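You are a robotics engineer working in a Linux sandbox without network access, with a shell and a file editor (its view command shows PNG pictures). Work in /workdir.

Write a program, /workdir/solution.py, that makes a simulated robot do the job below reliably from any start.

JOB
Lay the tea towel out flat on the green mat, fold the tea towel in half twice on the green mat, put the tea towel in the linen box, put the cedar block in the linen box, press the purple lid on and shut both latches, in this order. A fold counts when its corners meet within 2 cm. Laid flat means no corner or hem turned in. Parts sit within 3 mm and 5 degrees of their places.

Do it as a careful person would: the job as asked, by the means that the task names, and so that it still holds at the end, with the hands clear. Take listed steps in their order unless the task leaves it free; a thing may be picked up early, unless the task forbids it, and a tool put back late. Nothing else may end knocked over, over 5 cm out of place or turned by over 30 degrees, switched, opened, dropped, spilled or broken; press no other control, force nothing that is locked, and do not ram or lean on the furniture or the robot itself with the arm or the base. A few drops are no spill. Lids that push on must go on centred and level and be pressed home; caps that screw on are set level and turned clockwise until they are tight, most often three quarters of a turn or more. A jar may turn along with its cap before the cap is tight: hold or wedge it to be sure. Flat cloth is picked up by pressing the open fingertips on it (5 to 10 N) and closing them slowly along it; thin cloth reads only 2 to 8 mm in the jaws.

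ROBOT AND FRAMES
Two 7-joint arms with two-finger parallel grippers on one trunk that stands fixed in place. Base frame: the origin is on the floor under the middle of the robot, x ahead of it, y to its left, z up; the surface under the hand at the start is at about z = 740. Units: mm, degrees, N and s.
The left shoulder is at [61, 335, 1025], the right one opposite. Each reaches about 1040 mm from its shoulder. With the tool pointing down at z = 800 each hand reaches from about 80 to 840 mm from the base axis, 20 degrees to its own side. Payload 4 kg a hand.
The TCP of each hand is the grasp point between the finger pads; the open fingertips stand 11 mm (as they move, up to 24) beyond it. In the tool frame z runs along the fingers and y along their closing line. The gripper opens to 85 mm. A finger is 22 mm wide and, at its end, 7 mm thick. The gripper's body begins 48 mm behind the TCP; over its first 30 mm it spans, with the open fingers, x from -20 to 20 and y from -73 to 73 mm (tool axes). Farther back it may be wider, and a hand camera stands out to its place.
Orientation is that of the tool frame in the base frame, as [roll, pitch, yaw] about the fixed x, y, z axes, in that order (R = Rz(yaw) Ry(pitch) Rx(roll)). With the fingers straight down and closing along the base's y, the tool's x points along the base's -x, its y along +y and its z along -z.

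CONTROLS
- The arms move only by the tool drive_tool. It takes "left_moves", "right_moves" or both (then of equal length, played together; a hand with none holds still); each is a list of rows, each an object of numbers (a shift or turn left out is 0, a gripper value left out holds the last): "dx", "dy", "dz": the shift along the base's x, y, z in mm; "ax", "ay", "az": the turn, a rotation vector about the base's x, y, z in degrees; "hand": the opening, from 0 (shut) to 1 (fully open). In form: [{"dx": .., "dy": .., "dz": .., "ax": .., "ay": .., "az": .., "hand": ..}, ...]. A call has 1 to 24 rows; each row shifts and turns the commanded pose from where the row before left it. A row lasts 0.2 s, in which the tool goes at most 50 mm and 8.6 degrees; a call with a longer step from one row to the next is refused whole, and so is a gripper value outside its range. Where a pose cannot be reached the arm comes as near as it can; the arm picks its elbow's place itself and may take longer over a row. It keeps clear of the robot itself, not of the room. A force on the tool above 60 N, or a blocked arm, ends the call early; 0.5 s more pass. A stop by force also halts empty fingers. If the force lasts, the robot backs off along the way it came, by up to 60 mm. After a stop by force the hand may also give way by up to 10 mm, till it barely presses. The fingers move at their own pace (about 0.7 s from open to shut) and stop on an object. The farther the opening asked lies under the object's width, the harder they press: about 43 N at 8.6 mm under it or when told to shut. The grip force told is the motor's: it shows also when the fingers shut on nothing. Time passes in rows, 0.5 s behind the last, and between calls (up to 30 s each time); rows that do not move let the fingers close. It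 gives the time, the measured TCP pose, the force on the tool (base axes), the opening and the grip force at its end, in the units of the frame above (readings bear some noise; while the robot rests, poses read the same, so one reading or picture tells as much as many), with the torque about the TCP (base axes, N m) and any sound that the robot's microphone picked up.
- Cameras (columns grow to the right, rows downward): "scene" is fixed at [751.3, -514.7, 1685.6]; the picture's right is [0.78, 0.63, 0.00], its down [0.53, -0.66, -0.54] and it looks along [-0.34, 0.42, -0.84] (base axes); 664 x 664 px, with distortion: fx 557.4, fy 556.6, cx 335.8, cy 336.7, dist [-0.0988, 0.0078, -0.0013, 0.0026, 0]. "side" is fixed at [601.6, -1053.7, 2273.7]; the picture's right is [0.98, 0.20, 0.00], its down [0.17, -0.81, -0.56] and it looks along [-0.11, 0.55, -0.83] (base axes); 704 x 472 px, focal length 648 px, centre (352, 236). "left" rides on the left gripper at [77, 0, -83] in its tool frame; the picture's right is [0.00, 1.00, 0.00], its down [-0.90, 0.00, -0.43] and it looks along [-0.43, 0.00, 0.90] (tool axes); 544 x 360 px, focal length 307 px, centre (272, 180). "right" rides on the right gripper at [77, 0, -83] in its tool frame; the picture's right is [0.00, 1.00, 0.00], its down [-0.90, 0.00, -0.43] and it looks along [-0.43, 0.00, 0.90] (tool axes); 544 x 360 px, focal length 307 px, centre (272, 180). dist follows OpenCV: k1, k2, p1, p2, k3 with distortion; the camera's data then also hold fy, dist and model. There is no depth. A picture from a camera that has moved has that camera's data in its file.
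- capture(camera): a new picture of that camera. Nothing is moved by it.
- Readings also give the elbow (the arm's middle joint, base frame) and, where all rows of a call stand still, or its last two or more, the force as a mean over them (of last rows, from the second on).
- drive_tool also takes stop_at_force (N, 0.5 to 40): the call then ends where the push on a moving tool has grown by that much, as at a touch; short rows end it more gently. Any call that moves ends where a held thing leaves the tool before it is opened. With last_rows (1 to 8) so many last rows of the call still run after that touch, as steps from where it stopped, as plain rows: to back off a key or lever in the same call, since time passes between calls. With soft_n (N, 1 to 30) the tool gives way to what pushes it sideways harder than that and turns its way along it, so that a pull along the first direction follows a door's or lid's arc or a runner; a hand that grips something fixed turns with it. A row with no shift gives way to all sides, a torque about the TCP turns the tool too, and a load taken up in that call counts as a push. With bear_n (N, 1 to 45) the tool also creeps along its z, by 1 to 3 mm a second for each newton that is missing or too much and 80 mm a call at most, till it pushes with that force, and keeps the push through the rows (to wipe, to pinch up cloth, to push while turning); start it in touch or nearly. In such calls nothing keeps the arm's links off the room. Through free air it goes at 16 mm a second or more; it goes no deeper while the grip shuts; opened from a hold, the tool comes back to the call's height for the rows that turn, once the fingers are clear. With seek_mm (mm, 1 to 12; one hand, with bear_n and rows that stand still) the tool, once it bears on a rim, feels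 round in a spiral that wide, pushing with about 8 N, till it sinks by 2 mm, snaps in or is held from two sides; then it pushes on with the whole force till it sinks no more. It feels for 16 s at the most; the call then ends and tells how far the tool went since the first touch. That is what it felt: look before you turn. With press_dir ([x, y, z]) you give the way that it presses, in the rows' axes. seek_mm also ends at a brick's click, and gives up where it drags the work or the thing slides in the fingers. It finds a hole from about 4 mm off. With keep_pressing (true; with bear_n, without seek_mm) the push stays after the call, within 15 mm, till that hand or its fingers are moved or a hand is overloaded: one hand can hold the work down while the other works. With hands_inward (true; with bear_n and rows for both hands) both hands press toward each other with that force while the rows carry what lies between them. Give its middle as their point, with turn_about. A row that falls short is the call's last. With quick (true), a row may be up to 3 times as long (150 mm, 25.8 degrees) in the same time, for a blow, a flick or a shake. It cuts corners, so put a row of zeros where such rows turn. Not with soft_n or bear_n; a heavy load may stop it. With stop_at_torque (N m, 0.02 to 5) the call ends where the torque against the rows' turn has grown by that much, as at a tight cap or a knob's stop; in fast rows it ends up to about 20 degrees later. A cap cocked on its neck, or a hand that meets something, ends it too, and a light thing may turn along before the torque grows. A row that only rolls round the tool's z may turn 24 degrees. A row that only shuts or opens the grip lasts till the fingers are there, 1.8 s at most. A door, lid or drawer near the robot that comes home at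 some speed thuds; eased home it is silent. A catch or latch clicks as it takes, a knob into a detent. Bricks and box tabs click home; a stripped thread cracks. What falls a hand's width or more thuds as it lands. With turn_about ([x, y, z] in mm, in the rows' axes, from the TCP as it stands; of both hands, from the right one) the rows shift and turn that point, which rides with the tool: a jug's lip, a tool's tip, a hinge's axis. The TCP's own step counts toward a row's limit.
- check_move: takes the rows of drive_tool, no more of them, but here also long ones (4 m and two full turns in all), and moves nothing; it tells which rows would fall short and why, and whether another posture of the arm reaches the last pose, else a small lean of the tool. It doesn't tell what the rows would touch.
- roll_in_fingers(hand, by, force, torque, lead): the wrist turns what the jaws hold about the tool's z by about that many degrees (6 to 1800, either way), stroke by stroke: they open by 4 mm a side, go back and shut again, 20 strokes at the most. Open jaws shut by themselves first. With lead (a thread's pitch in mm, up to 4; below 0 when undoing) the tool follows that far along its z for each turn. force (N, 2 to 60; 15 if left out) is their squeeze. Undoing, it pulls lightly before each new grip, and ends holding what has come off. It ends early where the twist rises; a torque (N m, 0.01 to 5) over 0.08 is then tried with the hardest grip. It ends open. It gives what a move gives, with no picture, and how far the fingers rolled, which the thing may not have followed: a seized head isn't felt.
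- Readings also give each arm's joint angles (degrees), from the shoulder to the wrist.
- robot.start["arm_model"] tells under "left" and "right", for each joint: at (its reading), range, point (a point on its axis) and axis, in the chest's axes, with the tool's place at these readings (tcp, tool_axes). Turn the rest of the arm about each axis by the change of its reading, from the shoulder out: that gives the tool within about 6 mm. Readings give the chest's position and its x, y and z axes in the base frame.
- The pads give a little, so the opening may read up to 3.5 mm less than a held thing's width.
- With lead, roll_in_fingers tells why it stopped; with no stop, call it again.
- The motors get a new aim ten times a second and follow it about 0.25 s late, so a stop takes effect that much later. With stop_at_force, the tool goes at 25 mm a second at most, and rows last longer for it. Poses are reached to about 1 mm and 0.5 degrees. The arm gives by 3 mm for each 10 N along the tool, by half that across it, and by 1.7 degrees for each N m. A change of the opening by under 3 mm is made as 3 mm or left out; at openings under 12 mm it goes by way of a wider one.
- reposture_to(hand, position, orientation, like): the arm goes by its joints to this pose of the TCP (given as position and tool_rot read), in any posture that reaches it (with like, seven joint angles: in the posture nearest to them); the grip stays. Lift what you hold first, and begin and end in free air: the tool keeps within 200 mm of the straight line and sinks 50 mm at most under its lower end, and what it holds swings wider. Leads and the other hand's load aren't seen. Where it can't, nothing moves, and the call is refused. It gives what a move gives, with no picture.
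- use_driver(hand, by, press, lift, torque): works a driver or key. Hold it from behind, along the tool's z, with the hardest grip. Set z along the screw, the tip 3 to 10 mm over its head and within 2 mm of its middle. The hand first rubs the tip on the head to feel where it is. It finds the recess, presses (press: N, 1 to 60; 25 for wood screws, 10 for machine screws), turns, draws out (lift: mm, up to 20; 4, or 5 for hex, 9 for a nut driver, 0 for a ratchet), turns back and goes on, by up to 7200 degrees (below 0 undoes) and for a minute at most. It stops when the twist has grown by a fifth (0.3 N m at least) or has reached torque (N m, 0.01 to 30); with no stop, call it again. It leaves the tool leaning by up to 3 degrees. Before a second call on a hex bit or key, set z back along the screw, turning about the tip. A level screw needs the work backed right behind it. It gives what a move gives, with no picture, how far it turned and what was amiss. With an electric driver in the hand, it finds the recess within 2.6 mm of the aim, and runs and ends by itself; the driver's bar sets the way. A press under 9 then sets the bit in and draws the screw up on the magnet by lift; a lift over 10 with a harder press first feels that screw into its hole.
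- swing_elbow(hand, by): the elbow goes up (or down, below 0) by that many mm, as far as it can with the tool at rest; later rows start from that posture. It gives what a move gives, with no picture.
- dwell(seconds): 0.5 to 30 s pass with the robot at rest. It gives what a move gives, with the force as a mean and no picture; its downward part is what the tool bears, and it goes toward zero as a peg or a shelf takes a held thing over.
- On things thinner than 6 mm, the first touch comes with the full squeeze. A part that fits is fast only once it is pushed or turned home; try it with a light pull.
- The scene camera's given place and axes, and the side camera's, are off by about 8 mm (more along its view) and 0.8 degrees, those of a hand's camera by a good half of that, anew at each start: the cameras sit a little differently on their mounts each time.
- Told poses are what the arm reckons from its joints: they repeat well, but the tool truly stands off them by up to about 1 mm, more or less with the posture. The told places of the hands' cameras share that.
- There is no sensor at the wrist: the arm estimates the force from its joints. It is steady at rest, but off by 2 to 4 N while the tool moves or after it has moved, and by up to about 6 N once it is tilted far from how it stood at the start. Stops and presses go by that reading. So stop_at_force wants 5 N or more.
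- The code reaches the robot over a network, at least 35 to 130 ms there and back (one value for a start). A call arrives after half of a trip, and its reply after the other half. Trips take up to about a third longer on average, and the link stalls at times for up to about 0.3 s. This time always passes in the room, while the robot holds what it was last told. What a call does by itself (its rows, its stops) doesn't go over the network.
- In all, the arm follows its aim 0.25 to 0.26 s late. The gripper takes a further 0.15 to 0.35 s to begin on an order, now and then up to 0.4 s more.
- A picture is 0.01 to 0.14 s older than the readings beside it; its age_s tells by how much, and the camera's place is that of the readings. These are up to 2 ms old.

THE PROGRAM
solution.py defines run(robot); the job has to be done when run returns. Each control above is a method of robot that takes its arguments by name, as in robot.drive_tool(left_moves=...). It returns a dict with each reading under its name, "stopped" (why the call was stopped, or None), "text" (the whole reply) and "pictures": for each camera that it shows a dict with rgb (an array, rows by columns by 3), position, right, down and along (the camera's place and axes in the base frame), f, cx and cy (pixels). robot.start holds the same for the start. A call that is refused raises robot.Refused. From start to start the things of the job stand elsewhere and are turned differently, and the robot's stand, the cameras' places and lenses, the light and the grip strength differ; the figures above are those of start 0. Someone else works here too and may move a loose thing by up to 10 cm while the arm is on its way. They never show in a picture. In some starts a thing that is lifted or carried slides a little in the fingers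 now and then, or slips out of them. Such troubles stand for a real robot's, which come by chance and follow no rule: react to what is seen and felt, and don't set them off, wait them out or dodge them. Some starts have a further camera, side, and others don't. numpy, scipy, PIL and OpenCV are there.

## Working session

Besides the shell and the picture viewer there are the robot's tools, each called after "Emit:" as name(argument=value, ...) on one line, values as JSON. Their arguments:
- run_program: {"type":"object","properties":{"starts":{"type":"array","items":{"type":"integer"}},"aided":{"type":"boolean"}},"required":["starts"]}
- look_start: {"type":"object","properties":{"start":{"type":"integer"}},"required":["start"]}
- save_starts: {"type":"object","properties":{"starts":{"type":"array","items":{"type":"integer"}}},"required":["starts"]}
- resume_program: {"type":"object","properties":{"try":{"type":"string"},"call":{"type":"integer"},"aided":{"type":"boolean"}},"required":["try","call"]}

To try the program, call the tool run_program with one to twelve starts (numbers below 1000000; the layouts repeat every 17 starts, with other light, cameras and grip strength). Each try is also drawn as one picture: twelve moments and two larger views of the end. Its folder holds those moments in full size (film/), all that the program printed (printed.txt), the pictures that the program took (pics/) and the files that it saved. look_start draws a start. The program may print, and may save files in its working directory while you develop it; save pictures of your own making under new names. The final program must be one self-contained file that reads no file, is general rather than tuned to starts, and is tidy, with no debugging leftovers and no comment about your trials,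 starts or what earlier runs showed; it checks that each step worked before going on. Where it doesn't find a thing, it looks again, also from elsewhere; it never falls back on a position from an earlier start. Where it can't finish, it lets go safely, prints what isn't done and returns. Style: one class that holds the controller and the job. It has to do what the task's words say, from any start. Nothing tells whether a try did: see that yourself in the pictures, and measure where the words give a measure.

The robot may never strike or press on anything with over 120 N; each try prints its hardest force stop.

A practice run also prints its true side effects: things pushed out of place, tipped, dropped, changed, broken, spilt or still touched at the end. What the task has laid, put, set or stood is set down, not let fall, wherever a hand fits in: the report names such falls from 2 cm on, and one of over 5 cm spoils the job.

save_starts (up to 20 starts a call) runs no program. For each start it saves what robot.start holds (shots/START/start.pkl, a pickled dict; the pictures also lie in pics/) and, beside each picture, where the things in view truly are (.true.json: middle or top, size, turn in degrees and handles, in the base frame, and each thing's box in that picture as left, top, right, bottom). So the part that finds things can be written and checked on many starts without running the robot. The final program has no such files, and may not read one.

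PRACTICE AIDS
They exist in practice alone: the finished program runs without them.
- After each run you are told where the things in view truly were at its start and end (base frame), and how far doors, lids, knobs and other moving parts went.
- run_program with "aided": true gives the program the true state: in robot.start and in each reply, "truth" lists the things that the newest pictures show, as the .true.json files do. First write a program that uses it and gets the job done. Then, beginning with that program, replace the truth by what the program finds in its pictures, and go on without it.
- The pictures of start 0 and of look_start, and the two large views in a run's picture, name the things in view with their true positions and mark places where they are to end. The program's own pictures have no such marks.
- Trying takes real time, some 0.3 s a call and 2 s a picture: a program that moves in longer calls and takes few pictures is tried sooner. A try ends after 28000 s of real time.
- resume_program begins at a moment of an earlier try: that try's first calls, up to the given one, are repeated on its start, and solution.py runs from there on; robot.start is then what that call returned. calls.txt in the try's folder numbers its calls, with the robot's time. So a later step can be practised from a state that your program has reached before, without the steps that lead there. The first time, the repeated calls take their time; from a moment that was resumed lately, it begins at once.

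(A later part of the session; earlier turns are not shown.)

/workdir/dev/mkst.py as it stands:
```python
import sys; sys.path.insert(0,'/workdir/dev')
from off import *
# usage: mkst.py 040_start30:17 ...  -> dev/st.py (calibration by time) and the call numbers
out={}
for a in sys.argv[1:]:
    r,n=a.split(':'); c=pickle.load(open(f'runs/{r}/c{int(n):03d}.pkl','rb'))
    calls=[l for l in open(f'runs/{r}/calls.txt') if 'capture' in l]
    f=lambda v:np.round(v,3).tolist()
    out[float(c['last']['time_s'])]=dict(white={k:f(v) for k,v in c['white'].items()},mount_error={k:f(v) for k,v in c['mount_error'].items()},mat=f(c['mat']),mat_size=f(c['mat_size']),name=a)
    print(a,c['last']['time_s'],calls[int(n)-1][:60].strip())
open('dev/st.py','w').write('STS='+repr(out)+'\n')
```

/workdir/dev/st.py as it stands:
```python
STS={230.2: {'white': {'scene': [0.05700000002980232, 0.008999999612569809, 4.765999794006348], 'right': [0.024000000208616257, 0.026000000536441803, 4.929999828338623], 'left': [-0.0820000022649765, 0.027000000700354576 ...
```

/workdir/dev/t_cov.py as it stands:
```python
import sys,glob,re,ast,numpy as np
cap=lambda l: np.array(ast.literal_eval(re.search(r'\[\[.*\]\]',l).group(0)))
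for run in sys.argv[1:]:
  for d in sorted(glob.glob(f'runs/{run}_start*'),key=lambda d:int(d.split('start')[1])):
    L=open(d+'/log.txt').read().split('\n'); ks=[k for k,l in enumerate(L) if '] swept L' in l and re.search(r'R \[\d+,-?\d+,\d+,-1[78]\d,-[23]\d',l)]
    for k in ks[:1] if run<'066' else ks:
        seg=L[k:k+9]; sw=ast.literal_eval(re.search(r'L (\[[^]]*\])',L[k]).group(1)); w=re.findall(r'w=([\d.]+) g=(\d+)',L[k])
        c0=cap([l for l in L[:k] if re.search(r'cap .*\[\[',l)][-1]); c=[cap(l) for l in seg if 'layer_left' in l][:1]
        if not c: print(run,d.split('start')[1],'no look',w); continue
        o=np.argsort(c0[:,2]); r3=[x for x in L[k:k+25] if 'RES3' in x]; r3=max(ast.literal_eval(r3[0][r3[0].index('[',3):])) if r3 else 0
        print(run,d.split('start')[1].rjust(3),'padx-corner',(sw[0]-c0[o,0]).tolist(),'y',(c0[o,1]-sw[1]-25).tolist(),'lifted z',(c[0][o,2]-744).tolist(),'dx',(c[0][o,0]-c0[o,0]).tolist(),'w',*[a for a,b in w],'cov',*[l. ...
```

Emit:
run_program(starts=[131,132,133,134,135,136,137,138,139,140,141,142], aided=true)

```text
start 131: the program ran to its end; ended at 404 s after 213 calls; force stops 0; side effects: none; picture: runs/077_start131/film.png
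truly, at the start (base frame, mm): tea towel middle [658.0, 52.0, 763.0], its own corners [[638.0, 179.0, 742.0], [605.0, 30.0, 741.0], [683.0, -66.0, 741.0], [743.0, 110.0, 741.0]], 24% lying open; green mat top [390.0, 30.0, 743.0], turned -90.0 degrees; linen box top [425.0, -318.0, 744.0], turned 180.0 degrees; cedar block middle [586.0, 323.0, 749.0], turned -42.0 degrees; linen box lid middle [390.0, 388.0, 749.0], turned 180.0 degrees; linen box left latch middle [588.0, -318.0, 784.0], turned to 118.0 degrees (shut 0.0, open 120.0); tennis ball middle [676.0, -208.0, 778.0], turned 59.0 degrees; linen box middle [425.0, -318.0, 775.0], turned 180.0 degrees; ball dish middle [676.0, -208.0, 755.0], turned -121.0 degrees; linen box right latch middle [262.0, -318.0, 784.0], turned to 118.0 degrees (shut 0.0, open 120.0)
truly, at the end (base frame, mm): tea towel middle [392.0, 31.0, 747.0], its own corners [[535.0, 195.0, 744.0], [506.0, -118.0, 744.0], [264.0, -170.0, 745.0], [279.0, 207.0, 757.0]], 89% lying open; green mat top [390.0, 30.0, 743.0], turned -90.0 degrees; linen box top [425.0, -318.0, 744.0], turned 180.0 degrees; cedar block middle [586.0, 323.0, 749.0], turned -42.0 degrees; linen box lid middle [390.0, 388.0, 749.0], turned 180.0 degrees; linen box middle [425.0, -318.0, 775.0], turned 180.0 degrees; yellow t-shirt middle [725.0, -584.0, 776.0], its own corners (two of the hem, then the upper outer ends) [[655.0, -586.0, 745.0], [713.0, -584.0, 745.0], [752.0, -681.0, 745.0], [664.0, -506.0, 750.0]], the middle of its top edge [831.0, -600.0, 746.0], 21% lying open; wash basket middle [730.0, -595.0, 777.0], turned -90.0 degrees; linen box left latch middle [588.0, -318.0, 784.0], turned to 118.0 degrees (shut 0.0, open 120.0); linen box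 right latch middle [262.0, -318.0, 784.0], turned to 118.0 degrees (shut 0.0, open 120.0)
truly, parts that move: linen box left latch turns from 0 (shut) to 120 (open) degrees: 118 at the start, 118 to 118 on the way, 118 at the end; linen box right latch turns from 0 (shut) to 120 (open) degrees: 118 at the start, 118 to 118 on the way, 118 at the end

start 132: the program ran to its end; ended at 321 s after 171 calls; force stops 0; side effects: none; picture: runs/077_start132/film.png
truly, at the start (base frame, mm): tea towel middle [646.0, -45.0, 760.0], its own corners [[657.0, 72.0, 742.0], [591.0, -55.0, 741.0], [674.0, -171.0, 741.0], [701.0, 29.0, 741.0]], 25% lying open; green mat top [390.0, -20.0, 743.0], turned -90.0 degrees; linen box top [425.0, -368.0, 744.0], turned -180.0 degrees; cedar block middle [726.0, 128.0, 749.0], turned -56.0 degrees; linen box lid middle [390.0, 338.0, 749.0], turned -180.0 degrees; linen box middle [425.0, -368.0, 775.0], turned -180.0 degrees; linen box left latch middle [589.0, -368.0, 784.0], turned to 118.0 degrees (shut 0.0, open 120.0); linen box right latch middle [262.0, -368.0, 784.0], turned to 118.0 degrees (shut 0.0, open 120.0); tennis ball middle [693.0, -222.0, 778.0], turned 79.0 degrees; ball dish middle [693.0, -222.0, 755.0], turned -101.0 degrees
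truly, at the end (base frame, mm): tea towel middle [435.0, -356.0, 748.0], its own corners [[528.0, -295.0, 745.0], [532.0, -303.0, 744.0], [529.0, -309.0, 764.0], [539.0, -304.0, 751.0]], 27% lying open; green mat top [390.0, -20.0, 743.0], turned -90.0 degrees; linen box top [425.0, -368.0, 744.0], turned -180.0 degrees; cedar block middle [726.0, 128.0, 749.0], turned -56.0 degrees; linen box lid middle [390.0, 338.0, 749.0], turned -180.0 degrees; linen box middle [425.0, -368.0, 775.0], turned -180.0 degrees; linen box left latch middle [589.0, -368.0, 784.0], turned to 118.2 degrees (shut 0.0, open 120.0); linen box right latch middle [262.0, -368.0, 784.0], turned to 118.2 degrees (shut 0.0, open 120.0); pawn middle [395.0, 727.0, 760.0], turned -83.0 degrees; die middle [452.0, 727.0, 751.0], turned -85.0 degrees; dice shaker middle [515.0, 727.0, 760.0], turned -87.0 degrees; counter tub middle [452.0, 783.0, 757.0], turned -92.0 degrees; pawn middle [395.0, 783.0, 760.0], turned -97.0 degrees; card pack middle [512.0, 815.0, 761.0], turned -94.0 degrees; counter tub middle [452.0, 839.0, 757.0], turned -93.0 degrees; wooden insert middle [635.0, 795.0, 759.0], turned -91.0 degrees
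truly, parts that move: linen box left latch turns from 0 (shut) to 120 (open) degrees: 118 at the start, 118 to 118.2 on the way, 118.2 at the end; linen box right latch turns from 0 (shut) to 120 (open) degrees: 118 at the start, 118 to 118.2 on the way, 118.2 at the end

start 133: the program ran to its end; ended at 414 s after 234 calls; force stops 0; side effects: none; picture: runs/077_start133/film.png
truly, at the start (base frame, mm): tea towel middle [794.0, -31.0, 763.0], its own corners [[759.0, 87.0, 741.0], [748.0, -57.0, 742.0], [829.0, -145.0, 741.0], [855.0, 42.0, 741.0]], 21% lying open; green mat top [490.0, -20.0, 743.0], turned -90.0 degrees; linen box top [525.0, -368.0, 744.0], turned -180.0 degrees; cedar block middle [682.0, 319.0, 749.0], turned 175.0 degrees; linen box lid middle [490.0, 338.0, 749.0], turned -180.0 degrees; linen box right latch middle [362.0, -368.0, 784.0], turned to 118.0 degrees (shut 0.0, open 120.0); linen box middle [525.0, -368.0, 775.0], turned -180.0 degrees; linen box left latch middle [689.0, -368.0, 784.0], turned to 118.0 degrees (shut 0.0, open 120.0)
truly, at the end (base frame, mm): tea towel middle [419.0, -33.0, 750.0], its own corners [[359.0, 38.0, 755.0], [405.0, 48.0, 749.0], [361.0, 56.0, 747.0], [355.0, 51.0, 744.0]], 25% lying open; green mat top [490.0, -20.0, 743.0], turned -90.0 degrees; linen box top [525.0, -368.0, 744.0], turned -180.0 degrees; cedar block middle [682.0, 319.0, 749.0], turned 175.0 degrees; linen box lid middle [490.0, 338.0, 749.0], turned -180.0 degrees; linen box right latch middle [362.0, -368.0, 784.0], turned to 118.0 degrees (shut 0.0, open 120.0); linen box middle [525.0, -368.0, 775.0], turned -180.0 degrees; linen box left latch middle [689.0, -368.0, 784.0],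 turned to 118.0 degrees (shut 0.0, open 120.0)
truly, parts that move: linen box right latch turns from 0 (shut) to 120 (open) degrees: 118 at the start, 118 to 118 on the way, 118 at the end; linen box left latch turns from 0 (shut) to 120 (open) degrees: 118 at the start, 118 to 118 on the way, 118 at the end

start 134: the program ran to its end; ended at 456 s after 242 calls; force stops 0; side effects: none; picture: runs/077_start134/film.png
truly, at the start (base frame, mm): tea towel middle [728.0, -29.0, 763.0], its own corners [[778.0, 82.0, 741.0], [676.0, -26.0, 741.0], [721.0, -145.0, 741.0], [842.0, -6.0, 741.0]], 25% lying open; green mat top [390.0, -20.0, 743.0], turned -90.0 degrees; linen box top [425.0, -368.0, 744.0], turned -180.0 degrees; cedar block middle [693.0, 212.0, 749.0], turned -49.0 degrees; linen box lid middle [390.0, 338.0, 749.0], turned -180.0 degrees; linen box middle [425.0, -368.0, 775.0], turned -180.0 degrees; linen box right latch middle [262.0, -368.0, 784.0], turned to 118.0 degrees (shut 0.0, open 120.0); linen box left latch middle [589.0, -368.0, 784.0], turned to 118.0 degrees (shut 0.0, open 120.0); tennis ball middle [685.0, -281.0, 778.0], turned 82.0 degrees
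truly, at the end (base frame, mm): tea towel middle [393.0, -30.0, 745.0], its own corners [[545.0, -200.0, 744.0], [522.0, 151.0, 744.0], [250.0, 159.0, 748.0], [272.0, -236.0, 748.0]], 97% lying open; green mat top [390.0, -20.0, 743.0], turned -90.0 degrees; linen box top [425.0, -368.0, 744.0], turned -180.0 degrees; cedar block middle [693.0, 212.0, 749.0], turned -49.0 degrees; linen box lid middle [390.0, 338.0, 749.0], turned -180.0 degrees; linen box middle [425.0, -368.0, 775.0], turned -180.0 degrees; linen box left latch middle [589.0, -368.0, 784.0], turned to 118.0 degrees (shut 0.0, open 120.0); linen box right latch middle [262.0, -368.0, 784.0], turned to 118.0 degrees (shut 0.0, open 120.0); yellow t-shirt middle [725.0, -634.0, 776.0], its own corners (two of the hem, then the upper outer ends) [[656.0, -636.0, 745.0], [713.0, -634.0, 745.0], [753.0, -731.0, 745.0], [665.0, -556.0, 750.0]], the middle of its top edge [832.0, -649.0, 746.0], 21% lying open; wash basket middle [730.0, -645.0, 777.0], turned -90.0 degrees
truly, parts that move: linen box right latch turns from 0 (shut) to 120 (open) degrees: 118 at the start, 118 to 118 on the way, 118 at the end; linen box left latch turns from 0 (shut) to 120 (open) degrees: 118 at the start, 118 to 118 on the way, 118 at the end

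start 135: the program ran to its end; ended at 290 s after 150 calls; force stops 0; side effects: none; picture: runs/077_start135/film.png
truly, at the start (base frame, mm): tea towel middle [701.0, 42.0, 760.0], its own corners [[709.0, 161.0, 741.0], [646.0, 36.0, 741.0], [686.0, -75.0, 741.0], [786.0, 116.0, 741.0]], 26% lying open; green mat top [440.0, 30.0, 743.0], turned -90.0 degrees; linen box top [475.0, -318.0, 744.0], turned -180.0 degrees; cedar block middle [792.0, 166.0, 749.0], turned -175.0 degrees; linen box lid middle [440.0, 388.0, 749.0], turned -180.0 degrees; linen box middle [475.0, -318.0, 775.0], turned -180.0 degrees; linen box left latch middle [639.0, -318.0, 784.0], turned to 118.0 degrees (shut 0.0, open 120.0); tennis ball middle [690.0, -232.0, 778.0], turned 100.0 degrees; linen box right latch middle [312.0, -318.0, 784.0], turned to 118.0 degrees (shut 0.0, open 120.0); ball dish middle [690.0, -232.0, 755.0], turned -80.0 degrees
truly, at the end (base frame, mm): tea towel middle [492.0, -305.0, 748.0], its own corners [[578.0, -239.0, 745.0], [582.0, -244.0, 744.0], [586.0, -246.0, 756.0], [585.0, -243.0, 756.0]], 26% lying open; green mat top [440.0, 30.0, 743.0], turned -90.0 degrees; linen box top [475.0, -318.0, 744.0], turned -180.0 degrees; cedar block middle [792.0, 166.0, 749.0], turned -175.0 degrees; linen box lid middle [440.0, 388.0, 749.0], turned -180.0 degrees; linen box middle [475.0, -318.0, 775.0], turned -180.0 degrees; linen box right latch middle [312.0, -318.0, 784.0], turned to 118.2 degrees (shut 0.0, open 120.0); linen box left latch middle [639.0, -318.0, 784.0], turned to 118.2 degrees (shut 0.0, open 120.0); pawn middle [445.0, 777.0, 760.0], turned -83.0 degrees; die middle [502.0, 777.0, 751.0],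 turned -85.0 degrees; dice shaker middle [565.0, 777.0, 760.0], turned -87.0 degrees; pawn middle [445.0, 833.0, 760.0], turned -97.0 degrees; tennis ball middle [690.0, -232.0, 778.0], turned 100.0 degrees; counter tub middle [502.0, 833.0, 757.0], turned -92.0 degrees; ball dish middle [690.0, -232.0, 755.0], turned -80.0 degrees; card pack middle [562.0, 865.0, 761.0], turned -94.0 degrees
truly, parts that move: linen box left latch turns from 0 (shut) to 120 (open) degrees: 118 at the start, 118 to 118.2 on the way, 118.2 at the end; linen box right latch turns from 0 (shut) to 120 (open) degrees: 118 at the start, 118 to 118.2 on the way, 118.2 at the end

start 136: the program ran to its end; ended at 505 s after 254 calls; force stops 0; side effects: none; picture: runs/077_start136/film.png
truly, at the start (base frame, mm): tea towel middle [700.0, -63.0, 762.0], its own corners [[757.0, 39.0, 742.0], [650.0, -60.0, 741.0], [682.0, -189.0, 742.0], [801.0, -45.0, 741.0]], 24% lying open; green mat top [390.0, -20.0, 743.0], turned -90.0 degrees; linen box top [425.0, -368.0, 744.0], turned -180.0 degrees; cedar block middle [664.0, 218.0, 749.0], turned -156.0 degrees; linen box lid middle [390.0, 338.0, 749.0], turned -180.0 degrees; linen box middle [425.0, -368.0, 775.0], turned -180.0 degrees; linen box left latch middle [589.0, -368.0, 784.0], turned to 118.0 degrees (shut 0.0, open 120.0); tennis ball middle [656.0, -239.0, 778.0], turned 125.0 degrees; ball dish middle [656.0, -239.0, 755.0], turned -55.0 degrees; linen box right latch middle [262.0, -368.0, 784.0], turned to 118.0 degrees (shut 0.0, open 120.0)
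truly, at the end (base frame, mm): tea towel middle [317.0, -37.0, 749.0], its own corners [[266.0, 58.0, 753.0], [263.0, 51.0, 747.0], [256.0, 47.0, 754.0], [270.0, 34.0, 759.0]], 25% lying open; green mat top [390.0, -20.0, 743.0], turned -90.0 degrees; linen box top [427.0, -374.0, 744.0], turned -179.0 degrees; cedar block middle [664.0, 218.0, 749.0], turned -156.0 degrees; linen box lid middle [390.0, 338.0, 749.0], turned -180.0 degrees; linen box middle [427.0, -374.0, 775.0], turned -179.0 degrees; linen box right latch middle [264.0, -377.0, 784.0], turned to 120.0 degrees (shut 0.0, open 120.0); linen box left latch middle [591.0, -371.0, 784.0], turned to 120.0 degrees (shut 0.0, open 120.0); yellow t-shirt middle [725.0, -634.0, 776.0], its own corners (two of the hem, then the upper outer ends) [[656.0, -636.0, 745.0], [713.0, -634.0, 745.0], [753.0, -731.0, 745.0], [665.0, -556.0, 750.0]], the middle of its top edge [832.0, -649.0, 746.0], 21% lying open; wash basket middle [730.0, -645.0, 777.0], turned -90.0 degrees
truly, parts that move: linen box left latch turns from 0 (shut) to 120 (open) degrees: 118 at the start, 118 to 120 on the way, 120 at the end; linen box right latch turns from 0 (shut) to 120 (open) degrees: 118 at the start, 118 to 120 on the way, 120 at the end

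start 137: the program ran to its end; ended at 296 s after 165 calls; force stops 0; side effects: none; picture: runs/077_start137/film.png
truly, at the start (base frame, mm): tea towel middle [680.0, -32.0, 763.0], its own corners [[689.0, 80.0, 742.0], [627.0, -49.0, 741.0], [682.0, -139.0, 741.0], [767.0, 14.0, 742.0]], 20% lying open; green mat top [440.0, 30.0, 743.0], turned -90.0 degrees; linen box top [475.0, -318.0, 744.0], turned 180.0 degrees; cedar block middle [641.0, 254.0, 749.0], turned -107.0 degrees; linen box lid middle [440.0, 388.0, 749.0], turned 180.0 degrees; linen box middle [475.0, -318.0, 775.0], turned 180.0 degrees; linen box left latch middle [638.0, -318.0, 784.0], turned to 118.0 degrees (shut 0.0, open 120.0); tennis ball middle [700.0, -206.0, 778.0], turned 95.0 degrees; linen box right latch middle [312.0, -318.0, 784.0], turned to 118.0 degrees (shut 0.0, open 120.0); ball dish middle [700.0, -206.0, 755.0], turned -85.0 degrees
truly, at the end (base frame, mm): tea towel middle [479.0, -306.0, 748.0], its own corners [[568.0, -251.0, 746.0], [568.0, -250.0, 744.0], [582.0, -268.0, 755.0], [583.0, -252.0, 749.0]], 27% lying open; green mat top [440.0, 30.0, 743.0], turned -90.0 degrees; linen box top [475.0, -318.0, 744.0], turned 180.0 degrees; cedar block middle [641.0, 254.0, 749.0], turned -107.0 degrees; linen box lid middle [440.0, 388.0, 749.0], turned 180.0 degrees; linen box middle [475.0, -318.0, 775.0], turned 180.0 degrees; linen box right latch middle [312.0, -318.0, 784.0], turned to 118.3 degrees (shut 0.0, open 120.0); linen box left latch middle [638.0, -318.0, 784.0], turned to 118.2 degrees (shut 0.0, open 120.0); pawn middle [445.0, 777.0, 760.0], turned -83.0 degrees; die middle [502.0, 777.0, 751.0], turned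 -85.0 degrees; dice shaker middle [565.0, 777.0, 760.0], turned -87.0 degrees; pawn middle [445.0, 833.0, 760.0], turned -97.0 degrees; counter tub middle [502.0, 833.0, 757.0], turned -92.0 degrees; tennis ball middle [700.0, -206.0, 778.0], turned 95.0 degrees; ball dish middle [700.0, -206.0, 755.0], turned -85.0 degrees; card pack middle [562.0, 865.0, 761.0], turned -94.0 degrees
truly, parts that move: linen box left latch turns from 0 (shut) to 120 (open) degrees: 118 at the start, 118 to 118.2 on the way, 118.2 at the end; linen box right latch turns from 0 (shut) to 120 (open) degrees: 118 at the start, 118 to 118.3 on the way, 118.3 at the end

start 138: the program ran to its end; ended at 385 s after 201 calls; force stops 0; side effects: none; picture: runs/077_start138/film.png
truly, at the start (base frame, mm): tea towel middle [727.0, -22.0, 760.0], its own corners [[772.0, 92.0, 742.0], [671.0, -14.0, 742.0], [683.0, -144.0, 741.0], [844.0, 28.0, 741.0]], 24% lying open; green mat top [440.0, 30.0, 743.0], turned -90.0 degrees; linen box top [475.0, -318.0, 744.0], turned 180.0 degrees; cedar block middle [697.0, 237.0, 749.0], turned -26.0 degrees; linen box lid middle [440.0, 388.0, 749.0], turned 180.0 degrees; linen box middle [475.0, -318.0, 775.0], turned 180.0 degrees; linen box right latch middle [312.0, -318.0, 784.0], turned to 118.0 degrees (shut 0.0, open 120.0); linen box left latch middle [638.0, -318.0, 784.0], turned to 118.0 degrees (shut 0.0, open 120.0); tennis ball middle [699.0, -259.0, 778.0], turned 104.0 degrees; ball dish middle [699.0, -259.0, 755.0], turned -76.0 degrees
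truly, at the end (base frame, mm): tea towel middle [442.0, 71.0, 760.0], its own corners [[419.0, 105.0, 744.0], [433.0, 198.0, 744.0], [443.0, -13.0, 748.0], [419.0, 178.0, 744.0]], 23% lying open; green mat top [440.0, 30.0, 743.0], turned -90.0 degrees; linen box top [475.0, -318.0, 744.0], turned 180.0 degrees; cedar block middle [697.0, 237.0, 749.0], turned -26.0 degrees; linen box lid middle [440.0, 388.0, 749.0], turned 180.0 degrees; linen box middle [475.0, -318.0, 775.0], turned 180.0 degrees; linen box right latch middle [312.0, -318.0, 784.0], turned to 118.0 degrees (shut 0.0, open 120.0); linen box left latch middle [638.0, -318.0, 784.0], turned to 118.0 degrees (shut 0.0, open 120.0); yellow t-shirt middle [775.0, -584.0, 776.0], its own corners (two of the hem, then the upper outer ends) [[705.0, -586.0, 745.0], [763.0, -584.0, 745.0], [802.0, -681.0, 745.0], [714.0, -506.0, 750.0]], the middle of its top edge [881.0, -600.0, 746.0], 21% lying open; wash basket middle [780.0, -595.0, 777.0], turned -90.0 degrees
truly, parts that move: linen box right latch turns from 0 (shut) to 120 (open) degrees: 118 at the start, 118 to 118 on the way, 118 at the end; linen box left latch turns from 0 (shut) to 120 (open) degrees: 118 at the start, 118 to 118 on the way, 118 at the end

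start 139: the program ran to its end; ended at 313 s after 159 calls; force stops 0; side effects: none; picture: runs/077_start139/film.png
truly, at the start (base frame, mm): tea towel middle [712.0, -70.0, 765.0], its own corners [[715.0, 52.0, 742.0], [656.0, -86.0, 742.0], [730.0, -184.0, 741.0], [749.0, 6.0, 741.0]], 21% lying open; green mat top [390.0, -20.0, 743.0], turned -90.0 degrees; linen box top [425.0, -368.0, 744.0], turned -180.0 degrees; cedar block middle [678.0, 266.0, 749.0], turned -152.0 degrees; linen box lid middle [390.0, 338.0, 749.0], turned -180.0 degrees; pawn middle [395.0, 727.0, 760.0], turned -83.0 degrees; die middle [452.0, 727.0, 751.0], turned -85.0 degrees; linen box middle [425.0, -368.0, 775.0], turned -180.0 degrees; pawn middle [395.0, 783.0, 760.0], turned -97.0 degrees; dice shaker middle [515.0, 727.0, 760.0], turned -87.0 degrees; counter tub middle [452.0, 783.0, 757.0], turned -92.0 degrees; linen box left latch middle [589.0, -368.0, 784.0], turned to 118.0 degrees (shut 0.0, open 120.0); linen box right latch middle [262.0, -368.0, 784.0], turned to 118.0 degrees (shut 0.0, open 120.0); tennis ball middle [688.0, -258.0, 778.0], turned 61.0 degrees; counter tub middle [452.0, 839.0, 757.0], turned -93.0 degrees; card pack middle [512.0, 815.0, 761.0], turned -94.0 degrees
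truly, at the end (base frame, mm): tea towel middle [439.0, -361.0, 751.0], its own corners [[511.0, -296.0, 746.0], [502.0, -306.0, 744.0], [522.0, -304.0, 750.0], [514.0, -300.0, 744.0]], 24% lying open; green mat top [390.0, -20.0, 743.0], turned -90.0 degrees; linen box top [425.0, -368.0, 744.0], turned -180.0 degrees; cedar block middle [678.0, 266.0, 749.0], turned -152.0 degrees; linen box lid middle [390.0, 338.0, 749.0], turned -180.0 degrees; linen box middle [425.0, -368.0, 775.0], turned -180.0 degrees; linen box right latch middle [262.0, -368.0, 784.0], turned to 118.2 degrees (shut 0.0, open 120.0); linen box left latch middle [589.0, -368.0, 784.0], turned to 118.2 degrees (shut 0.0, open 120.0); pawn middle [395.0, 727.0, 760.0], turned -83.0 degrees; die middle [452.0, 727.0, 751.0], turned -85.0 degrees; dice shaker middle [515.0, 727.0, 760.0], turned -87.0 degrees; counter tub middle [452.0, 783.0, 757.0], turned -92.0 degrees; pawn middle [395.0, 783.0, 760.0], turned -97.0 degrees; card pack middle [512.0, 815.0, 761.0], turned -94.0 degrees; counter tub middle [452.0, 839.0, 757.0], turned -93.0 degrees; wooden insert middle [635.0, 795.0, 759.0], turned -91.0 degrees
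truly, parts that move: linen box left latch turns from 0 (shut) to 120 (open) degrees: 118 at the start, 118 to 118.2 on the way, 118.2 at the end; linen box right latch turns from 0 (shut) to 120 (open) degrees: 118 at the start, 118 to 118.2 on the way, 118.2 at the end

start 140: the program ran to its end; ended at 389 s after 200 calls; force stops 0; side effects: none; picture: runs/077_start140/film.png
truly, at the start (base frame, mm): tea towel middle [728.0, 49.0, 762.0], its own corners [[764.0, 155.0, 741.0], [674.0, 38.0, 742.0], [698.0, -61.0, 741.0], [778.0, 97.0, 742.0]], 18% lying open; green mat top [390.0, 30.0, 743.0], turned -90.0 degrees; linen box top [425.0, -318.0, 744.0], turned -180.0 degrees; cedar block middle [720.0, 334.0, 749.0], turned -77.0 degrees; linen box lid middle [390.0, 388.0, 749.0], turned -180.0 degrees; linen box middle [425.0, -318.0, 775.0], turned -180.0 degrees; linen box left latch middle [589.0, -318.0, 784.0], turned to 118.0 degrees (shut 0.0, open 120.0); linen box right latch middle [262.0, -318.0, 784.0], turned to 118.0 degrees (shut 0.0, open 120.0); tennis ball middle [703.0, -185.0, 778.0], turned 106.0 degrees; ball dish middle [703.0, -185.0, 755.0], turned -74.0 degrees
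truly, at the end (base frame, mm): tea towel middle [316.0, -25.0, 750.0], its own corners [[251.0, 54.0, 745.0], [294.0, 62.0, 744.0], [259.0, 63.0, 752.0], [252.0, 61.0, 750.0]], 25% lying open; green mat top [390.0, 30.0, 743.0], turned -90.0 degrees; linen box top [425.0, -318.0, 744.0], turned -180.0 degrees; cedar block middle [720.0, 334.0, 749.0], turned -77.0 degrees; linen box lid middle [390.0, 388.0, 749.0], turned -180.0 degrees; linen box middle [425.0, -318.0, 775.0], turned -180.0 degrees; yellow t-shirt middle [725.0, -584.0, 776.0], its own corners (two of the hem, then the upper outer ends) [[656.0, -586.0, 745.0], [713.0, -584.0, 745.0], [753.0, -681.0, 745.0], [664.0, -506.0, 750.0]], the middle of its top edge [832.0, -599.0, 746.0], 21% lying open; wash basket middle [730.0, -595.0, 777.0], turned -90.0 degrees; linen box left latch middle [589.0, -318.0, 784.0], turned to 118.0 degrees (shut 0.0, open 120.0); linen box right latch middle [262.0, -318.0, 784.0], turned to 118.0 degrees (shut 0.0, open 120.0)
truly, parts that move: linen box left latch turns from 0 (shut) to 120 (open) degrees: 118 at the start, 118 to 118 on the way, 118 at the end; linen box right latch turns from 0 (shut) to 120 (open) degrees: 118 at the start, 118 to 118 on the way, 118 at the end

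start 141: the program ran to its end; ended at 408 s after 219 calls; force stops 0; side effects: none; picture: runs/077_start141/film.png
truly, at the start (base frame, mm): tea towel middle [771.0, -15.0, 762.0], its own corners [[732.0, 114.0, 742.0], [717.0, -34.0, 741.0], [834.0, -85.0, 741.0], [838.0, 53.0, 741.0]], 23% lying open; green mat top [490.0, 30.0, 743.0], turned -90.0 degrees; linen box top [525.0, -318.0, 744.0], turned -180.0 degrees; cedar block middle [746.0, 441.0, 749.0], turned -73.0 degrees; linen box lid middle [490.0, 388.0, 749.0], turned -180.0 degrees; pawn middle [495.0, 777.0, 760.0], turned -83.0 degrees; linen box right latch middle [362.0, -318.0, 784.0], turned to 118.0 degrees (shut 0.0, open 120.0); pawn middle [495.0, 833.0, 760.0], turned -97.0 degrees; die middle [552.0, 777.0, 751.0], turned -85.0 degrees; linen box middle [525.0, -318.0, 775.0], turned -180.0 degrees; counter tub middle [552.0, 833.0, 757.0], turned -92.0 degrees; dice shaker middle [615.0, 777.0, 760.0], turned -87.0 degrees; counter tub middle [552.0, 889.0, 757.0], turned -93.0 degrees; card pack middle [612.0, 865.0, 761.0], turned -94.0 degrees; linen box left latch middle [689.0, -318.0, 784.0], turned to 118.0 degrees (shut 0.0, open 120.0); die middle [552.0, 945.0, 751.0], turned -84.0 degrees
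truly, at the end (base frame, mm): tea towel middle [538.0, -309.0, 748.0], its own corners [[628.0, -240.0, 745.0], [627.0, -246.0, 744.0], [630.0, -250.0, 748.0], [629.0, -240.0, 747.0]], 27% lying open; green mat top [490.0, 30.0, 743.0], turned -90.0 degrees; linen box top [525.0, -318.0, 744.0], turned -180.0 degrees; cedar block middle [746.0, 441.0, 749.0], turned -73.0 degrees; linen box lid middle [490.0, 388.0, 749.0], turned -180.0 degrees; linen box middle [525.0, -318.0, 775.0], turned -180.0 degrees; linen box left latch middle [689.0, -318.0, 784.0], turned to 118.2 degrees (shut 0.0, open 120.0); linen box right latch middle [362.0, -318.0, 784.0], turned to 118.2 degrees (shut 0.0, open 120.0); pawn middle [495.0, 777.0, 760.0], turned -83.0 degrees; tennis ball middle [750.0, -274.0, 778.0], turned 108.0 degrees; die middle [552.0, 777.0, 751.0], turned -85.0 degrees; pawn middle [495.0, 833.0, 760.0], turned -97.0 degrees; ball dish middle [750.0, -274.0, 755.0], turned -72.0 degrees; dice shaker middle [615.0, 777.0, 760.0], turned -87.0 degrees; counter tub middle [552.0, 833.0, 757.0], turned -92.0 degrees; counter tub middle [552.0, 889.0, 757.0], turned -93.0 degrees
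truly, parts that move: linen box right latch turns from 0 (shut) to 120 (open) degrees: 118 at the start, 118 to 118.2 on the way, 118.2 at the end; linen box left latch turns from 0 (shut) to 120 (open) degrees: 118 at the start, 118 to 118.2 on the way, 118.2 at the end

start 142: the program ran to its end; ended at 456 s after 231 calls; force stops 0; side effects: none; picture: runs/077_start142/film.png
truly, at the start (base frame, mm): tea towel middle [680.0, -46.0, 761.0], its own corners [[730.0, 59.0, 742.0], [624.0, -48.0, 741.0], [655.0, -152.0, 741.0], [780.0, -15.0, 741.0]], 22% lying open; green mat top [390.0, -20.0, 743.0], turned -90.0 degrees; linen box top [425.0, -368.0, 744.0], turned -180.0 degrees; cedar block middle [782.0, 122.0, 749.0], turned 177.0 degrees; linen box lid middle [390.0, 338.0, 749.0], turned -180.0 degrees; pawn middle [395.0, 727.0, 760.0], turned -83.0 degrees; die middle [452.0, 727.0, 751.0], turned -85.0 degrees; dice shaker middle [515.0, 727.0, 760.0], turned -87.0 degrees; counter tub middle [452.0, 783.0, 757.0], turned -92.0 degrees; pawn middle [395.0, 783.0, 760.0], turned -97.0 degrees; linen box middle [425.0, -368.0, 775.0], turned -180.0 degrees; linen box left latch middle [589.0, -368.0, 784.0], turned to 118.0 degrees (shut 0.0, open 120.0); card pack middle [512.0, 815.0, 761.0], turned -94.0 degrees; tennis ball middle [650.0, -253.0, 778.0], turned 85.0 degrees; counter tub middle [452.0, 839.0, 757.0], turned -93.0 degrees; ball dish middle [650.0, -253.0, 755.0], turned -95.0 degrees
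truly, at the end (base frame, mm): tea towel middle [515.0, -39.0, 754.0], its own corners [[564.0, 152.0, 741.0], [528.0, -175.0, 745.0], [538.0, -180.0, 751.0], [380.0, 41.0, 744.0]], 41% lying open; green mat top [390.0, -20.0, 743.0], turned -90.0 degrees; linen box top [425.0, -368.0, 744.0], turned -180.0 degrees; cedar block middle [782.0, 122.0, 749.0], turned 177.0 degrees; linen box lid middle [390.0, 338.0, 749.0], turned -180.0 degrees; linen box middle [425.0, -368.0, 775.0], turned -180.0 degrees; linen box left latch middle [589.0, -368.0, 784.0], turned to 118.0 degrees (shut 0.0, open 120.0); linen box right latch middle [262.0, -368.0, 784.0], turned to 118.0 degrees (shut 0.0, open 120.0); yellow t-shirt middle [725.0, -634.0, 776.0], its own corners (two of the hem, then the upper outer ends) [[656.0, -636.0, 745.0], [713.0, -634.0, 745.0], [753.0, -731.0, 745.0], [665.0, -556.0, 750.0]], the middle of its top edge [832.0, -649.0, 746.0], 21% lying open; wash basket middle [730.0, -645.0, 777.0], turned -90.0 degrees
truly, parts that move: linen box left latch turns from 0 (shut) to 120 (open) degrees: 118 at the start, 118 to 118 on the way, 118 at the end; linen box right latch turns from 0 (shut) to 120 (open) degrees: 118 at the start, 118 to 118 on the way, 118 at the end
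```

```bash
cd /workdir; python3 dev/t_f3.py 077; python3 dev/t_cov.py 077; for s in $(seq 131 142); do echo -n "$s: "; grep "STEP\|RES\|OVER\|CHECK\|LAYER\|covered\|Error" runs/077_start$s/log.txt | sed 's/ [0-9]*r\]/]/; s/STEP //; s/\.0\b//g; s/, /,/g' | uniq | awk '{ $1=""; printf "%s;", $0 }' | cut -c1-700; echo; done
```

```text
077 138 c30  32 bef (29,4) (35,6) held (-9, 8, 0) (-10, 7, 0) spr ( 0, 2,16) ( 2,-9,17) end (-7, 6, 6) (-2, 0, 7) 4.8 4.4 => 11
077 134 c33  23 bef (35,0) (15,20) held (-8, 7,-3) (-6, 6,26) spr ( 4,-2, 9) (-2, 3, 3) end ( 3, 0, 7) (-4, 2, 2) 3.6 6.0 => 9
077 131 c30  23 bef (37,5) (34,6) held (-7, 5, 4) (-6, 8, 3) spr ( 5,-3,13) ( 2, 2,16) end (-1,-2, 7) (-5, 4, 6) 4.8 3.2 => 9
077 139 c30  23 bef (37,3) (26,18) held (-9, 1, 4) (-7, 1,30) spr ( 9,-9, 9) (-2,-1, 7) end ( 2,-4, 6) (-3,-1, 5) 3.9 4.5 => 7
077 140 c39  23 bef (36,5) (31,7) held (-7, 5, 0) (-6,10, 1) spr (12, 1,19) ( 5, 7,21) end (-1, 2, 8) (-5, 6, 7) 6.9 9.7 => 12
077 136 c46  01 bef (36,0) (29,7) held (-9, 7,-5) (-8,10, 0) spr (13,11,22) (-3,16,12) end (-4,12,10) (-4,14, 5) 7.6 6.8 => 25
077 142 c30  23 bef (34,5) (27,9) held (-7, 6,-5) (-5,11,13) spr (16,-4,21) ( 2, 6, 5) end ( 1,-2, 7) ( 3, 5, 6) 12.4 7.6 => 8
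077 141 c40  23 bef (36,0) (32,7) held (-13, 7,-5) (-10, 5,27) spr (17,-2,24) (-1,-3,10) end (14, 1, 9) ( 0,-2, 8) 5.3 7.6 => 18
077 137 c30  23 bef (36,6) (32,6) held (-11, 9, 4) (-10, 8, 3) spr (22, 3,15) ( 7,-6,22) end ( 5, 0,21) (-1, 0,15) 6.8 6.4 => 20
077 135 c29  23 bef (38,0) (34,1) held (-10, 5,-4) (-7, 5,26) spr (26, 0,23) ( 2,-1,13) end (-3, 0, 8) (-1,-1, 6) 8.4 8.0 => 10
077 133 c43  23 bef (35,0) (31,2) held (-7, 8, 4) (-4, 8,35) spr (33, 1,25) ( 9, 0,18) end ( 5, 3, 9) ( 0, 1,11) 6.0 10.4 => 11
077 132 c30  23 bef (36,0) (28,3) held (-12, 7,-3) (-9, 7,31) spr (36, 0, 7) ( 4, 0,11) end (27,-1,10) ( 2, 0, 9) 3.0 5.9 => 29
077 131 padx-corner [24, 26, 30, 26] y [16, 16, 20, 14] lifted z [52, 57, 66, 71] dx [-3, -5, 1, -3] w 8.4 7.2 cov 12 88 box 0
077 132 padx-corner [25, 29, 25, 0] y [17, 16, 17, 15] lifted z [51, 57, 69, 99] dx [1, 1, 1, -9] w 7.8 8.5 cov 1 88 box 24
077 133 padx-corner [26, 25, 20, 25] y [13, 16, 18, 16] lifted z [16, 75, 76, 73] dx [50, 13, 1, 1] w 5.6 6.8 cov 59 87 box 0
077 134 padx-corner [24, 25, 29, 21] y [15, 14, 17, 15] lifted z [2, 56, 61, 64] dx [32, -1, -2, -6] w 7.9 2.9 cov 33 65 box 0
077 135 padx-corner [19, 24, 23, 25] y [17, 16, 15, 17] lifted z [58, 65, 78, 83] dx [-1, -5, -3, -2] w 8.4 8.7 cov 1 85 box 15
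077 136 padx-corner [26, 9, 22, 22] y [12, -3, 19, 17] lifted z [59, 68, 66, 70] dx [-1, -2, -1, 0] w 8.8 7.2 cov 10 88 box 0
077 137 padx-corner [23, 25, 25, 19] y [18, 18, 18, 18] lifted z [59, 66, 80, 104] dx [4, 5, 2, 8] w 10.4 6.8 cov 3 88 box 25
077 138 padx-corner [20, 19, 27, 22] y [13, 15, 20, 14] lifted z [42, 56, 66, 71] dx [6, -5, -4, -2] w 6.8 7.1 cov 7 83 box 0
077 139 padx-corner [19, 22, 24, 18] y [18, 20, 18, 15] lifted z [57, 63, 70, 75] dx [0, -1, 0, -1] w 9.2 7.6 cov 2 88 box 21
077 140 padx-corner [22, 28, 30, 26] y [11, 13, 18, 14] lifted z [15, 59, 67, 74] dx [33, 4, 4, 5] w 9.9 6.4 cov 51 84 box 0
077 141 padx-corner [27, 24, 26, 11] y [16, 20, 16, 19] lifted z [54, 57, 64, 65] dx [0, -2, -1, -4] w 9.6 6.9 cov 2 88 box 11
077 142 padx-corner [22, 24, 20, 22] y [9, 10, 15, 7] lifted z [49, 58, 65, 92] dx [-10, -8, -7, -13] w 9.6 1.9 cov 7 73 box 0
131:  FLAT; F1 True; RES1 [3.7,3.2]; CHECK [284,203] 98.3 [281.3,42.7]; covered left 0 8; covered right 0 18; F2 True; RES2 [2.2,7.3,7.5,7.5,9.4]; CHECK [205.1,144.7] 96.7 [143,41]; OVER 2; OVER 2; covered left 0 12; covered right 191 88; LAYER LEFT [8,7.2]; IN False; RES0 [15.6,6.2,10,23.8,24.9]; s.now['time_s'] > s.limit: raise TimeoutError;;

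132:  FLAT; F1 True; RES1 [5.5,9.1]; CHECK [283.9,200.6] 98.3 [282,42.9]; covered left 0 10; covered right 0 17; F2 True; RES2 [5.1,25.1,7.3,27,29.8]; CHECK [203.2,142.8] 96.8 [140,43]; OVER -1.1; OVER -1.1; covered left 0 1; covered right 37 88; IN True; CHECK stripes 3070 3070 [139.9,40.9]; RES3 [9,17.1,15.4,21.1,23.6];

133:  FLAT; F1 True; RES1 [6.4,4.9]; CHECK [285,203] 98.5 [281.1,39.6]; covered left 0 1; covered right 0 28; F2 True; RES2 [3.7,5.7,8,11.2,11.2]; CHECK [206,141] 97.2 [140.3,40.2]; OVER -0; OVER -0; covered left 575 59; covered right 18 87; LAYER LEFT [5.6,6.8]; IN False; RES0 [47.5,8.4,17.5,44.8,50.3]; s.now['time_s'] > s.limit: raise TimeoutError;;

134:  FLAT; F1 True; RES1 [6.7,29.4]; CHECK [285,203.3] 97.7 [281,41]; covered left 0 16; covered right 0 16; F2 True; RES2 [1.7,9.6,5.1,7.6,9.6]; CHECK [205.6,146.2] 96.9 [144,42.4]; OVER 2; OVER 2; covered left 453 33; covered right 153 65; LAYER LEFT [6.8,1.9]; IN False; RES0 [35.5,11.9,24.1,20.5,35.5]; s.now['time_s'] > s.limit: raise TimeoutError;;

135:  FLAT; F1 True; RES1 [7.3,4.6]; CHECK [287.6,205.1] 97.7 [283.9,26.5]; covered left 0 1; covered right 0 31; F2 True; RES2 [5.2,3.5,5.2,10,10]; CHECK [207,143] 97.3 [140.1,16.3]; OVER -2; OVER -2; covered left 0 1; covered right 24 85; IN True; CHECK stripes 3333 3277 [139,40.1]; RES3 [6.5,3.2,13.6,12.8,15.3];

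136:  FLAT; F1 True; RES1 [9.9,23.5]; CHECK [284.5,203.6] 98.6 [281,38.9]; covered left 0 5; covered right 0 22; F2 True; RES2 [5.4,22.7,25.5,9.5,25.9]; CHECK [208,140] 98.4 [140.3,40.1]; OVER -2; OVER -2; covered left 0 10; covered right 159 88; LAYER LEFT [7.2,7.2]; IN False; RES0 [9.7,19.7,25.1,10.7,25.1]; s.now['time_s'] > s.limit: raise TimeoutError;;

137:  FLAT; F1 True; RES1 [3,5]; CHECK [284.8,202.3] 97.8 [281.1,41]; covered left 0 2; covered right 0 18; F2 True; RES2 [2.2,8.5,13,20.4,20.4]; CHECK [202,142] 98.5 [142,41.6]; OVER -0; OVER -0; covered left 0 3; covered right 44 88; IN True; CHECK stripes 2795 2795 [139.9,40.1]; RES3 [2.2,17.1,15.3,25.3,25.3];

138:  FLAT; F1 True; RES1 [5.7,8.1]; CHECK [286.3,204] 97.4 [282.3,40.8]; covered left 0 7; covered right 0 15; F2 True; RES2 [2.4,7.9,10.7,7.3,11.6]; CHECK [207.4,145.3] 95.2 [142.8,40.8]; OVER 0.1; OVER 0.1; covered left 0 7; covered right 46 83; LAYER LEFT [6.1,7.1]; IN False; RES0 [16.5,9.5,11,12.4,17.5]; s.now['time_s'] > s.limit: raise TimeoutError;;

139:  FLAT; F1 True; RES1 [7.5,18.7]; CHECK [285,204.3] 98.2 [282.2,31.6]; covered left 0 3; covered right 0 19; F2 True; RES2 [4.7,6.8,3.5,6.8,7.1]; CHECK [204.1,146.3] 96.9 [141.8,37.6]; OVER -1.9; OVER -1.9; covered left 0 2; covered right 80 88; IN True; CHECK stripes 3056 3056 [141.3,44.2]; RES3 [13.6,10.8,5.4,21,21];

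140:  FLAT; F1 True; RES1 [5,7.3]; CHECK [285,203.8] 98 [279,38]; covered left 0 7; covered right 0 16; F2 True; RES2 [6.4,5.7,8.1,9.4,12.7]; CHECK [207,143] 96.3 [141,38]; OVER 2; OVER 2; covered left 282 51; covered right 136 84; LAYER LEFT [6.4,6]; IN False; RES0 [43.7,7.5,8.7,35.9,43.7]; s.now['time_s'] > s.limit: raise TimeoutError;;

141:  FLAT; F1 True; RES1 [3.3,8.3]; CHECK [280.8,203.1] 98.5 [279,41.5]; covered left 0 2; covered right 0 14; F2 True; RES2 [5.1,15.3,8.3,18.6,18.6]; CHECK [203,141] 98.5 [140,41]; OVER -1; OVER -1; covered left 0 2; covered right 172 88; IN True; CHECK stripes 3457 3457 [143.6,42.7]; RES3 [6.2,10.1,2.2,6.4,10.6];

142:  FLAT; F1 True; RES1 [4.2,8.1]; CHECK [284.2,203.8] 97.3 [282,40.7]; covered left 0 2; covered right 0 19; F2 True; RES2 [4.6,8.3,6.7,7.3,8.7]; CHECK [206.1,143.5] 96.8 [142,40.6]; OVER 0; OVER 0; covered left 0 7; covered right 18 73; LAYER LEFT [6.8,1.9]; IN False; RES0 [18.9,23,4.1,35.6,35.6]; s.now['time_s'] > s.limit: raise TimeoutError;;
```

```bash
cd /workdir; for s in 133 134 140 138 131 141 135; do echo $s; awk '/RES2/{f=1} f' runs/077_start$s/log.txt | grep "pressed\|swept\|layer_left\|look_close\| back" | sed 's/ j=\[[^]]*\]//g; s/\[[0-9]*s [0-9]*r\] //' | grep -v "right l" | cut -c1-190| head -5; done
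```

```text
133
cap 50 left look_close [[353,60,747],[352,57,745],[358,62,753],[353,60,755]] 0.3 761.0
pressed L [377,42,764,180,0,-4] z=764.3 F=[0.2,2.5,11.4] w=58.0 g=3 R [486,43,766,-180,-31,-3] z=765.6 F=[-3.1,0.3,10.7] w=58.0 g=2 
swept L [378,19,770,180,0,-6] z=770.2 F=[2.1,7.5,14.7] w=5.6 g=5 R [488,22,770,-180,-31,-5] z=770.0 F=[1.9,6.7,11.3] w=6.8 g=18 
cap 52 left layer_left [[366,-15,819],[402,45,760],[359,-13,820],[354,-13,817]] 0.2 835.0
cap 54 scene back [[361,36,757],[405,48,749],[362,53,748],[357,51,745]] 0.2 773.0
134
cap 40 left look_close [[256,58,745],[257,59,744],[260,59,751],[252,61,746]] 0.3 761.0
pressed L [280,40,764,179,0,-4] z=764.0 F=[-0.2,3.2,10.7] w=58.8 g=2 R [391,38,766,-181,-31,-2] z=766.1 F=[0.1,-0.8,9.7] w=58.3 g=1 
swept L [281,19,770,180,0,-6] z=769.6 F=[1.6,9.0,17.8] w=7.9 g=21 R [393,16,770,-181,-31,-4] z=769.5 F=[1.7,5.0,7.6] w=2.9 g=8 
cap 42 left layer_left [[255,-19,800],[289,42,746],[254,-16,808],[250,-16,805]] 0.2 826.0
cap 44 scene back [[257,24,745],[280,50,744],[265,53,750],[258,44,744]] 0.2 779.0
140
cap 46 left look_close [[252,70,745],[258,68,744],[254,71,752],[250,75,751]] 0.3 761.0
pressed L [280,54,764,180,0,-4] z=764.2 F=[-1.1,-1.4,11.2] w=58.9 g=3 R [390,57,765,-179,-31,-3] z=765.3 F=[-2.8,1.1,11.4] w=59.1 g=2 
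swept L [280,32,771,180,0,-5] z=770.7 F=[-3.2,7.4,20.8] w=9.9 g=21 R [392,36,770,-179,-31,-5] z=769.7 F=[-1.3,6.6,11.8] w=6.4 g=19 
cap 48 left layer_left [[256,-2,803],[291,55,759],[259,0,818],[254,-1,811]] 0.2 832.0
cap 50 scene back [[251,45,744],[294,62,744],[259,61,753],[252,59,750]] 0.2 768.0
138
cap 37 left look_close [[310,73,745],[309,71,744],[307,72,751],[302,78,750]] 0.3 763.0
pressed L [329,55,764,177,0,-4] z=764.4 F=[-2.0,0.6,12.3] w=58.1 g=3 R [441,51,765,-182,-31,-2] z=765.2 F=[-3.1,1.1,9.6] w=57.5 g=2 
swept L [329,33,770,177,0,-6] z=770.2 F=[-1.7,7.0,18.1] w=6.8 g=28 R [442,30,769,-182,-31,-3] z=769.0 F=[-1.6,9.2,10.8] w=7.1 g=33 
cap 39 left layer_left [[305,-2,800],[315,2,786],[305,0,815],[298,1,810]] 0.2 831.0
cap 41 scene back [[307,53,744],[323,59,744],[313,63,753],[306,61,746]] 0.3 769.0
131
cap 37 left look_close [[253,69,745],[255,69,744],[253,67,751],[249,73,750]] 0.3 762.0
pressed L [277,51,765,179,0,-4] z=764.6 F=[-0.8,0.3,11.5] w=57.6 g=2 R [387,53,766,-181,-31,-2] z=765.8 F=[-1.2,2.2,10.2] w=57.6 g=2 
swept L [279,28,770,179,0,-6] z=770.1 F=[0.5,5.6,14.6] w=8.4 g=42 R [392,26,770,-181,-31,-4] z=770.3 F=[0.2,2.2,11.5] w=7.2 g=31 
cap 39 left layer_left [[248,-4,801],[252,-4,796],[250,1,815],[250,5,810]] 0.2 832.0
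cap 41 scene back [[250,57,751],[254,44,744],[254,65,753],[249,67,752]] 0.3 767.0
141
cap 47 left look_close [[351,72,745],[348,68,744],[364,71,753],[349,68,752]] 0.3 763.0
pressed L [374,48,764,180,0,-4] z=764.3 F=[-1.8,2.0,9.7] w=58.1 g=2 R [483,54,766,-180,-31,-3] z=765.5 F=[-1.0,0.1,11.0] w=59.7 g=3 
swept L [375,27,770,180,0,-6] z=769.8 F=[-1.1,10.9,14.8] w=9.6 g=21 R [484,34,770,-179,-31,-5] z=770.1 F=[-1.8,7.7,12.7] w=6.9 g=18 
cap 49 left layer_left [[349,-10,801],[348,-11,798],[360,-8,809],[348,-8,808]] 0.2 831.0
135
cap 36 left look_close [[303,67,745],[308,68,744],[302,68,752],[304,66,750]] 0.3 759.0
pressed L [326,48,764,180,0,-4] z=764.5 F=[-1.5,1.5,10.5] w=58.0 g=2 R [436,53,766,-179,-31,-3] z=765.9 F=[-3.4,0.9,10.7] w=58.0 g=2 
swept L [327,26,770,180,0,-6] z=770.1 F=[-2.6,7.7,16.4] w=8.4 g=37 R [438,33,771,-180,-31,-5] z=770.9 F=[-2.5,6.8,13.6] w=8.7 g=38 
cap 38 left layer_left [[298,-2,809],[307,-8,802],[300,3,827],[301,1,822]] 0.2 835.0
```

```bash
cd /workdir; for s in 133 134 140; do awk '/RES2/{f=1} f' runs/077_start$s/log.txt | grep "look_close\|side" | cut -c1-100 | head -4; done; python3 dev/mkst.py 077_start134:41 077_start140:47; python3 dev/t_z.py 077 400 4 133:50,52 134:40,42 140:46,48 131:37,39 138:37,39 142:37,39
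```

```text
[387s 1331r] cap 50 left look_close [[353,60,747],[352,57,745],[358,62,753],[353,60,755]] 0.3 761.0
[387s 1332r] side left [378.7, 65.4] [378.7, 65.4]
[387s 1334r] cap 51 right look_close [[353,60,747],[352,57,745],[358,62,753],[353,60,755]] 0.3 761.0
[387s 1334r] side right [476.7, 65.4] [476.7, 63.4]
[291s 983r] cap 40 left look_close [[256,58,745],[257,59,744],[260,59,751],[252,61,746]] 0.3 761.0
[291s 983r] side left [279.3, 64.0] [279.3, 64.5]
[291s 984r] cap 41 right look_close [[256,58,745],[257,59,744],[260,59,751],[252,61,746]] 0.3 761.0
[291s 984r] side right [380.4, 62.8] [380.4, 60.3]
[365s 1107r] cap 46 left look_close [[252,70,745],[258,68,744],[254,71,752],[250,75,751]] 0.3 761.0
[365s 1107r] side left [281.7, 77.8] [281.7, 77.8]
[365s 1108r] cap 47 right look_close [[252,70,745],[258,68,744],[254,71,752],[250,75,751]] 0.3 761.0
[365s 1109r] side right [379.7, 77.8] [379.7, 77.3]
077_start134:41 290.9 155 291.3 s capture
077_start140:47 364.9 184 365.4 s capture
```

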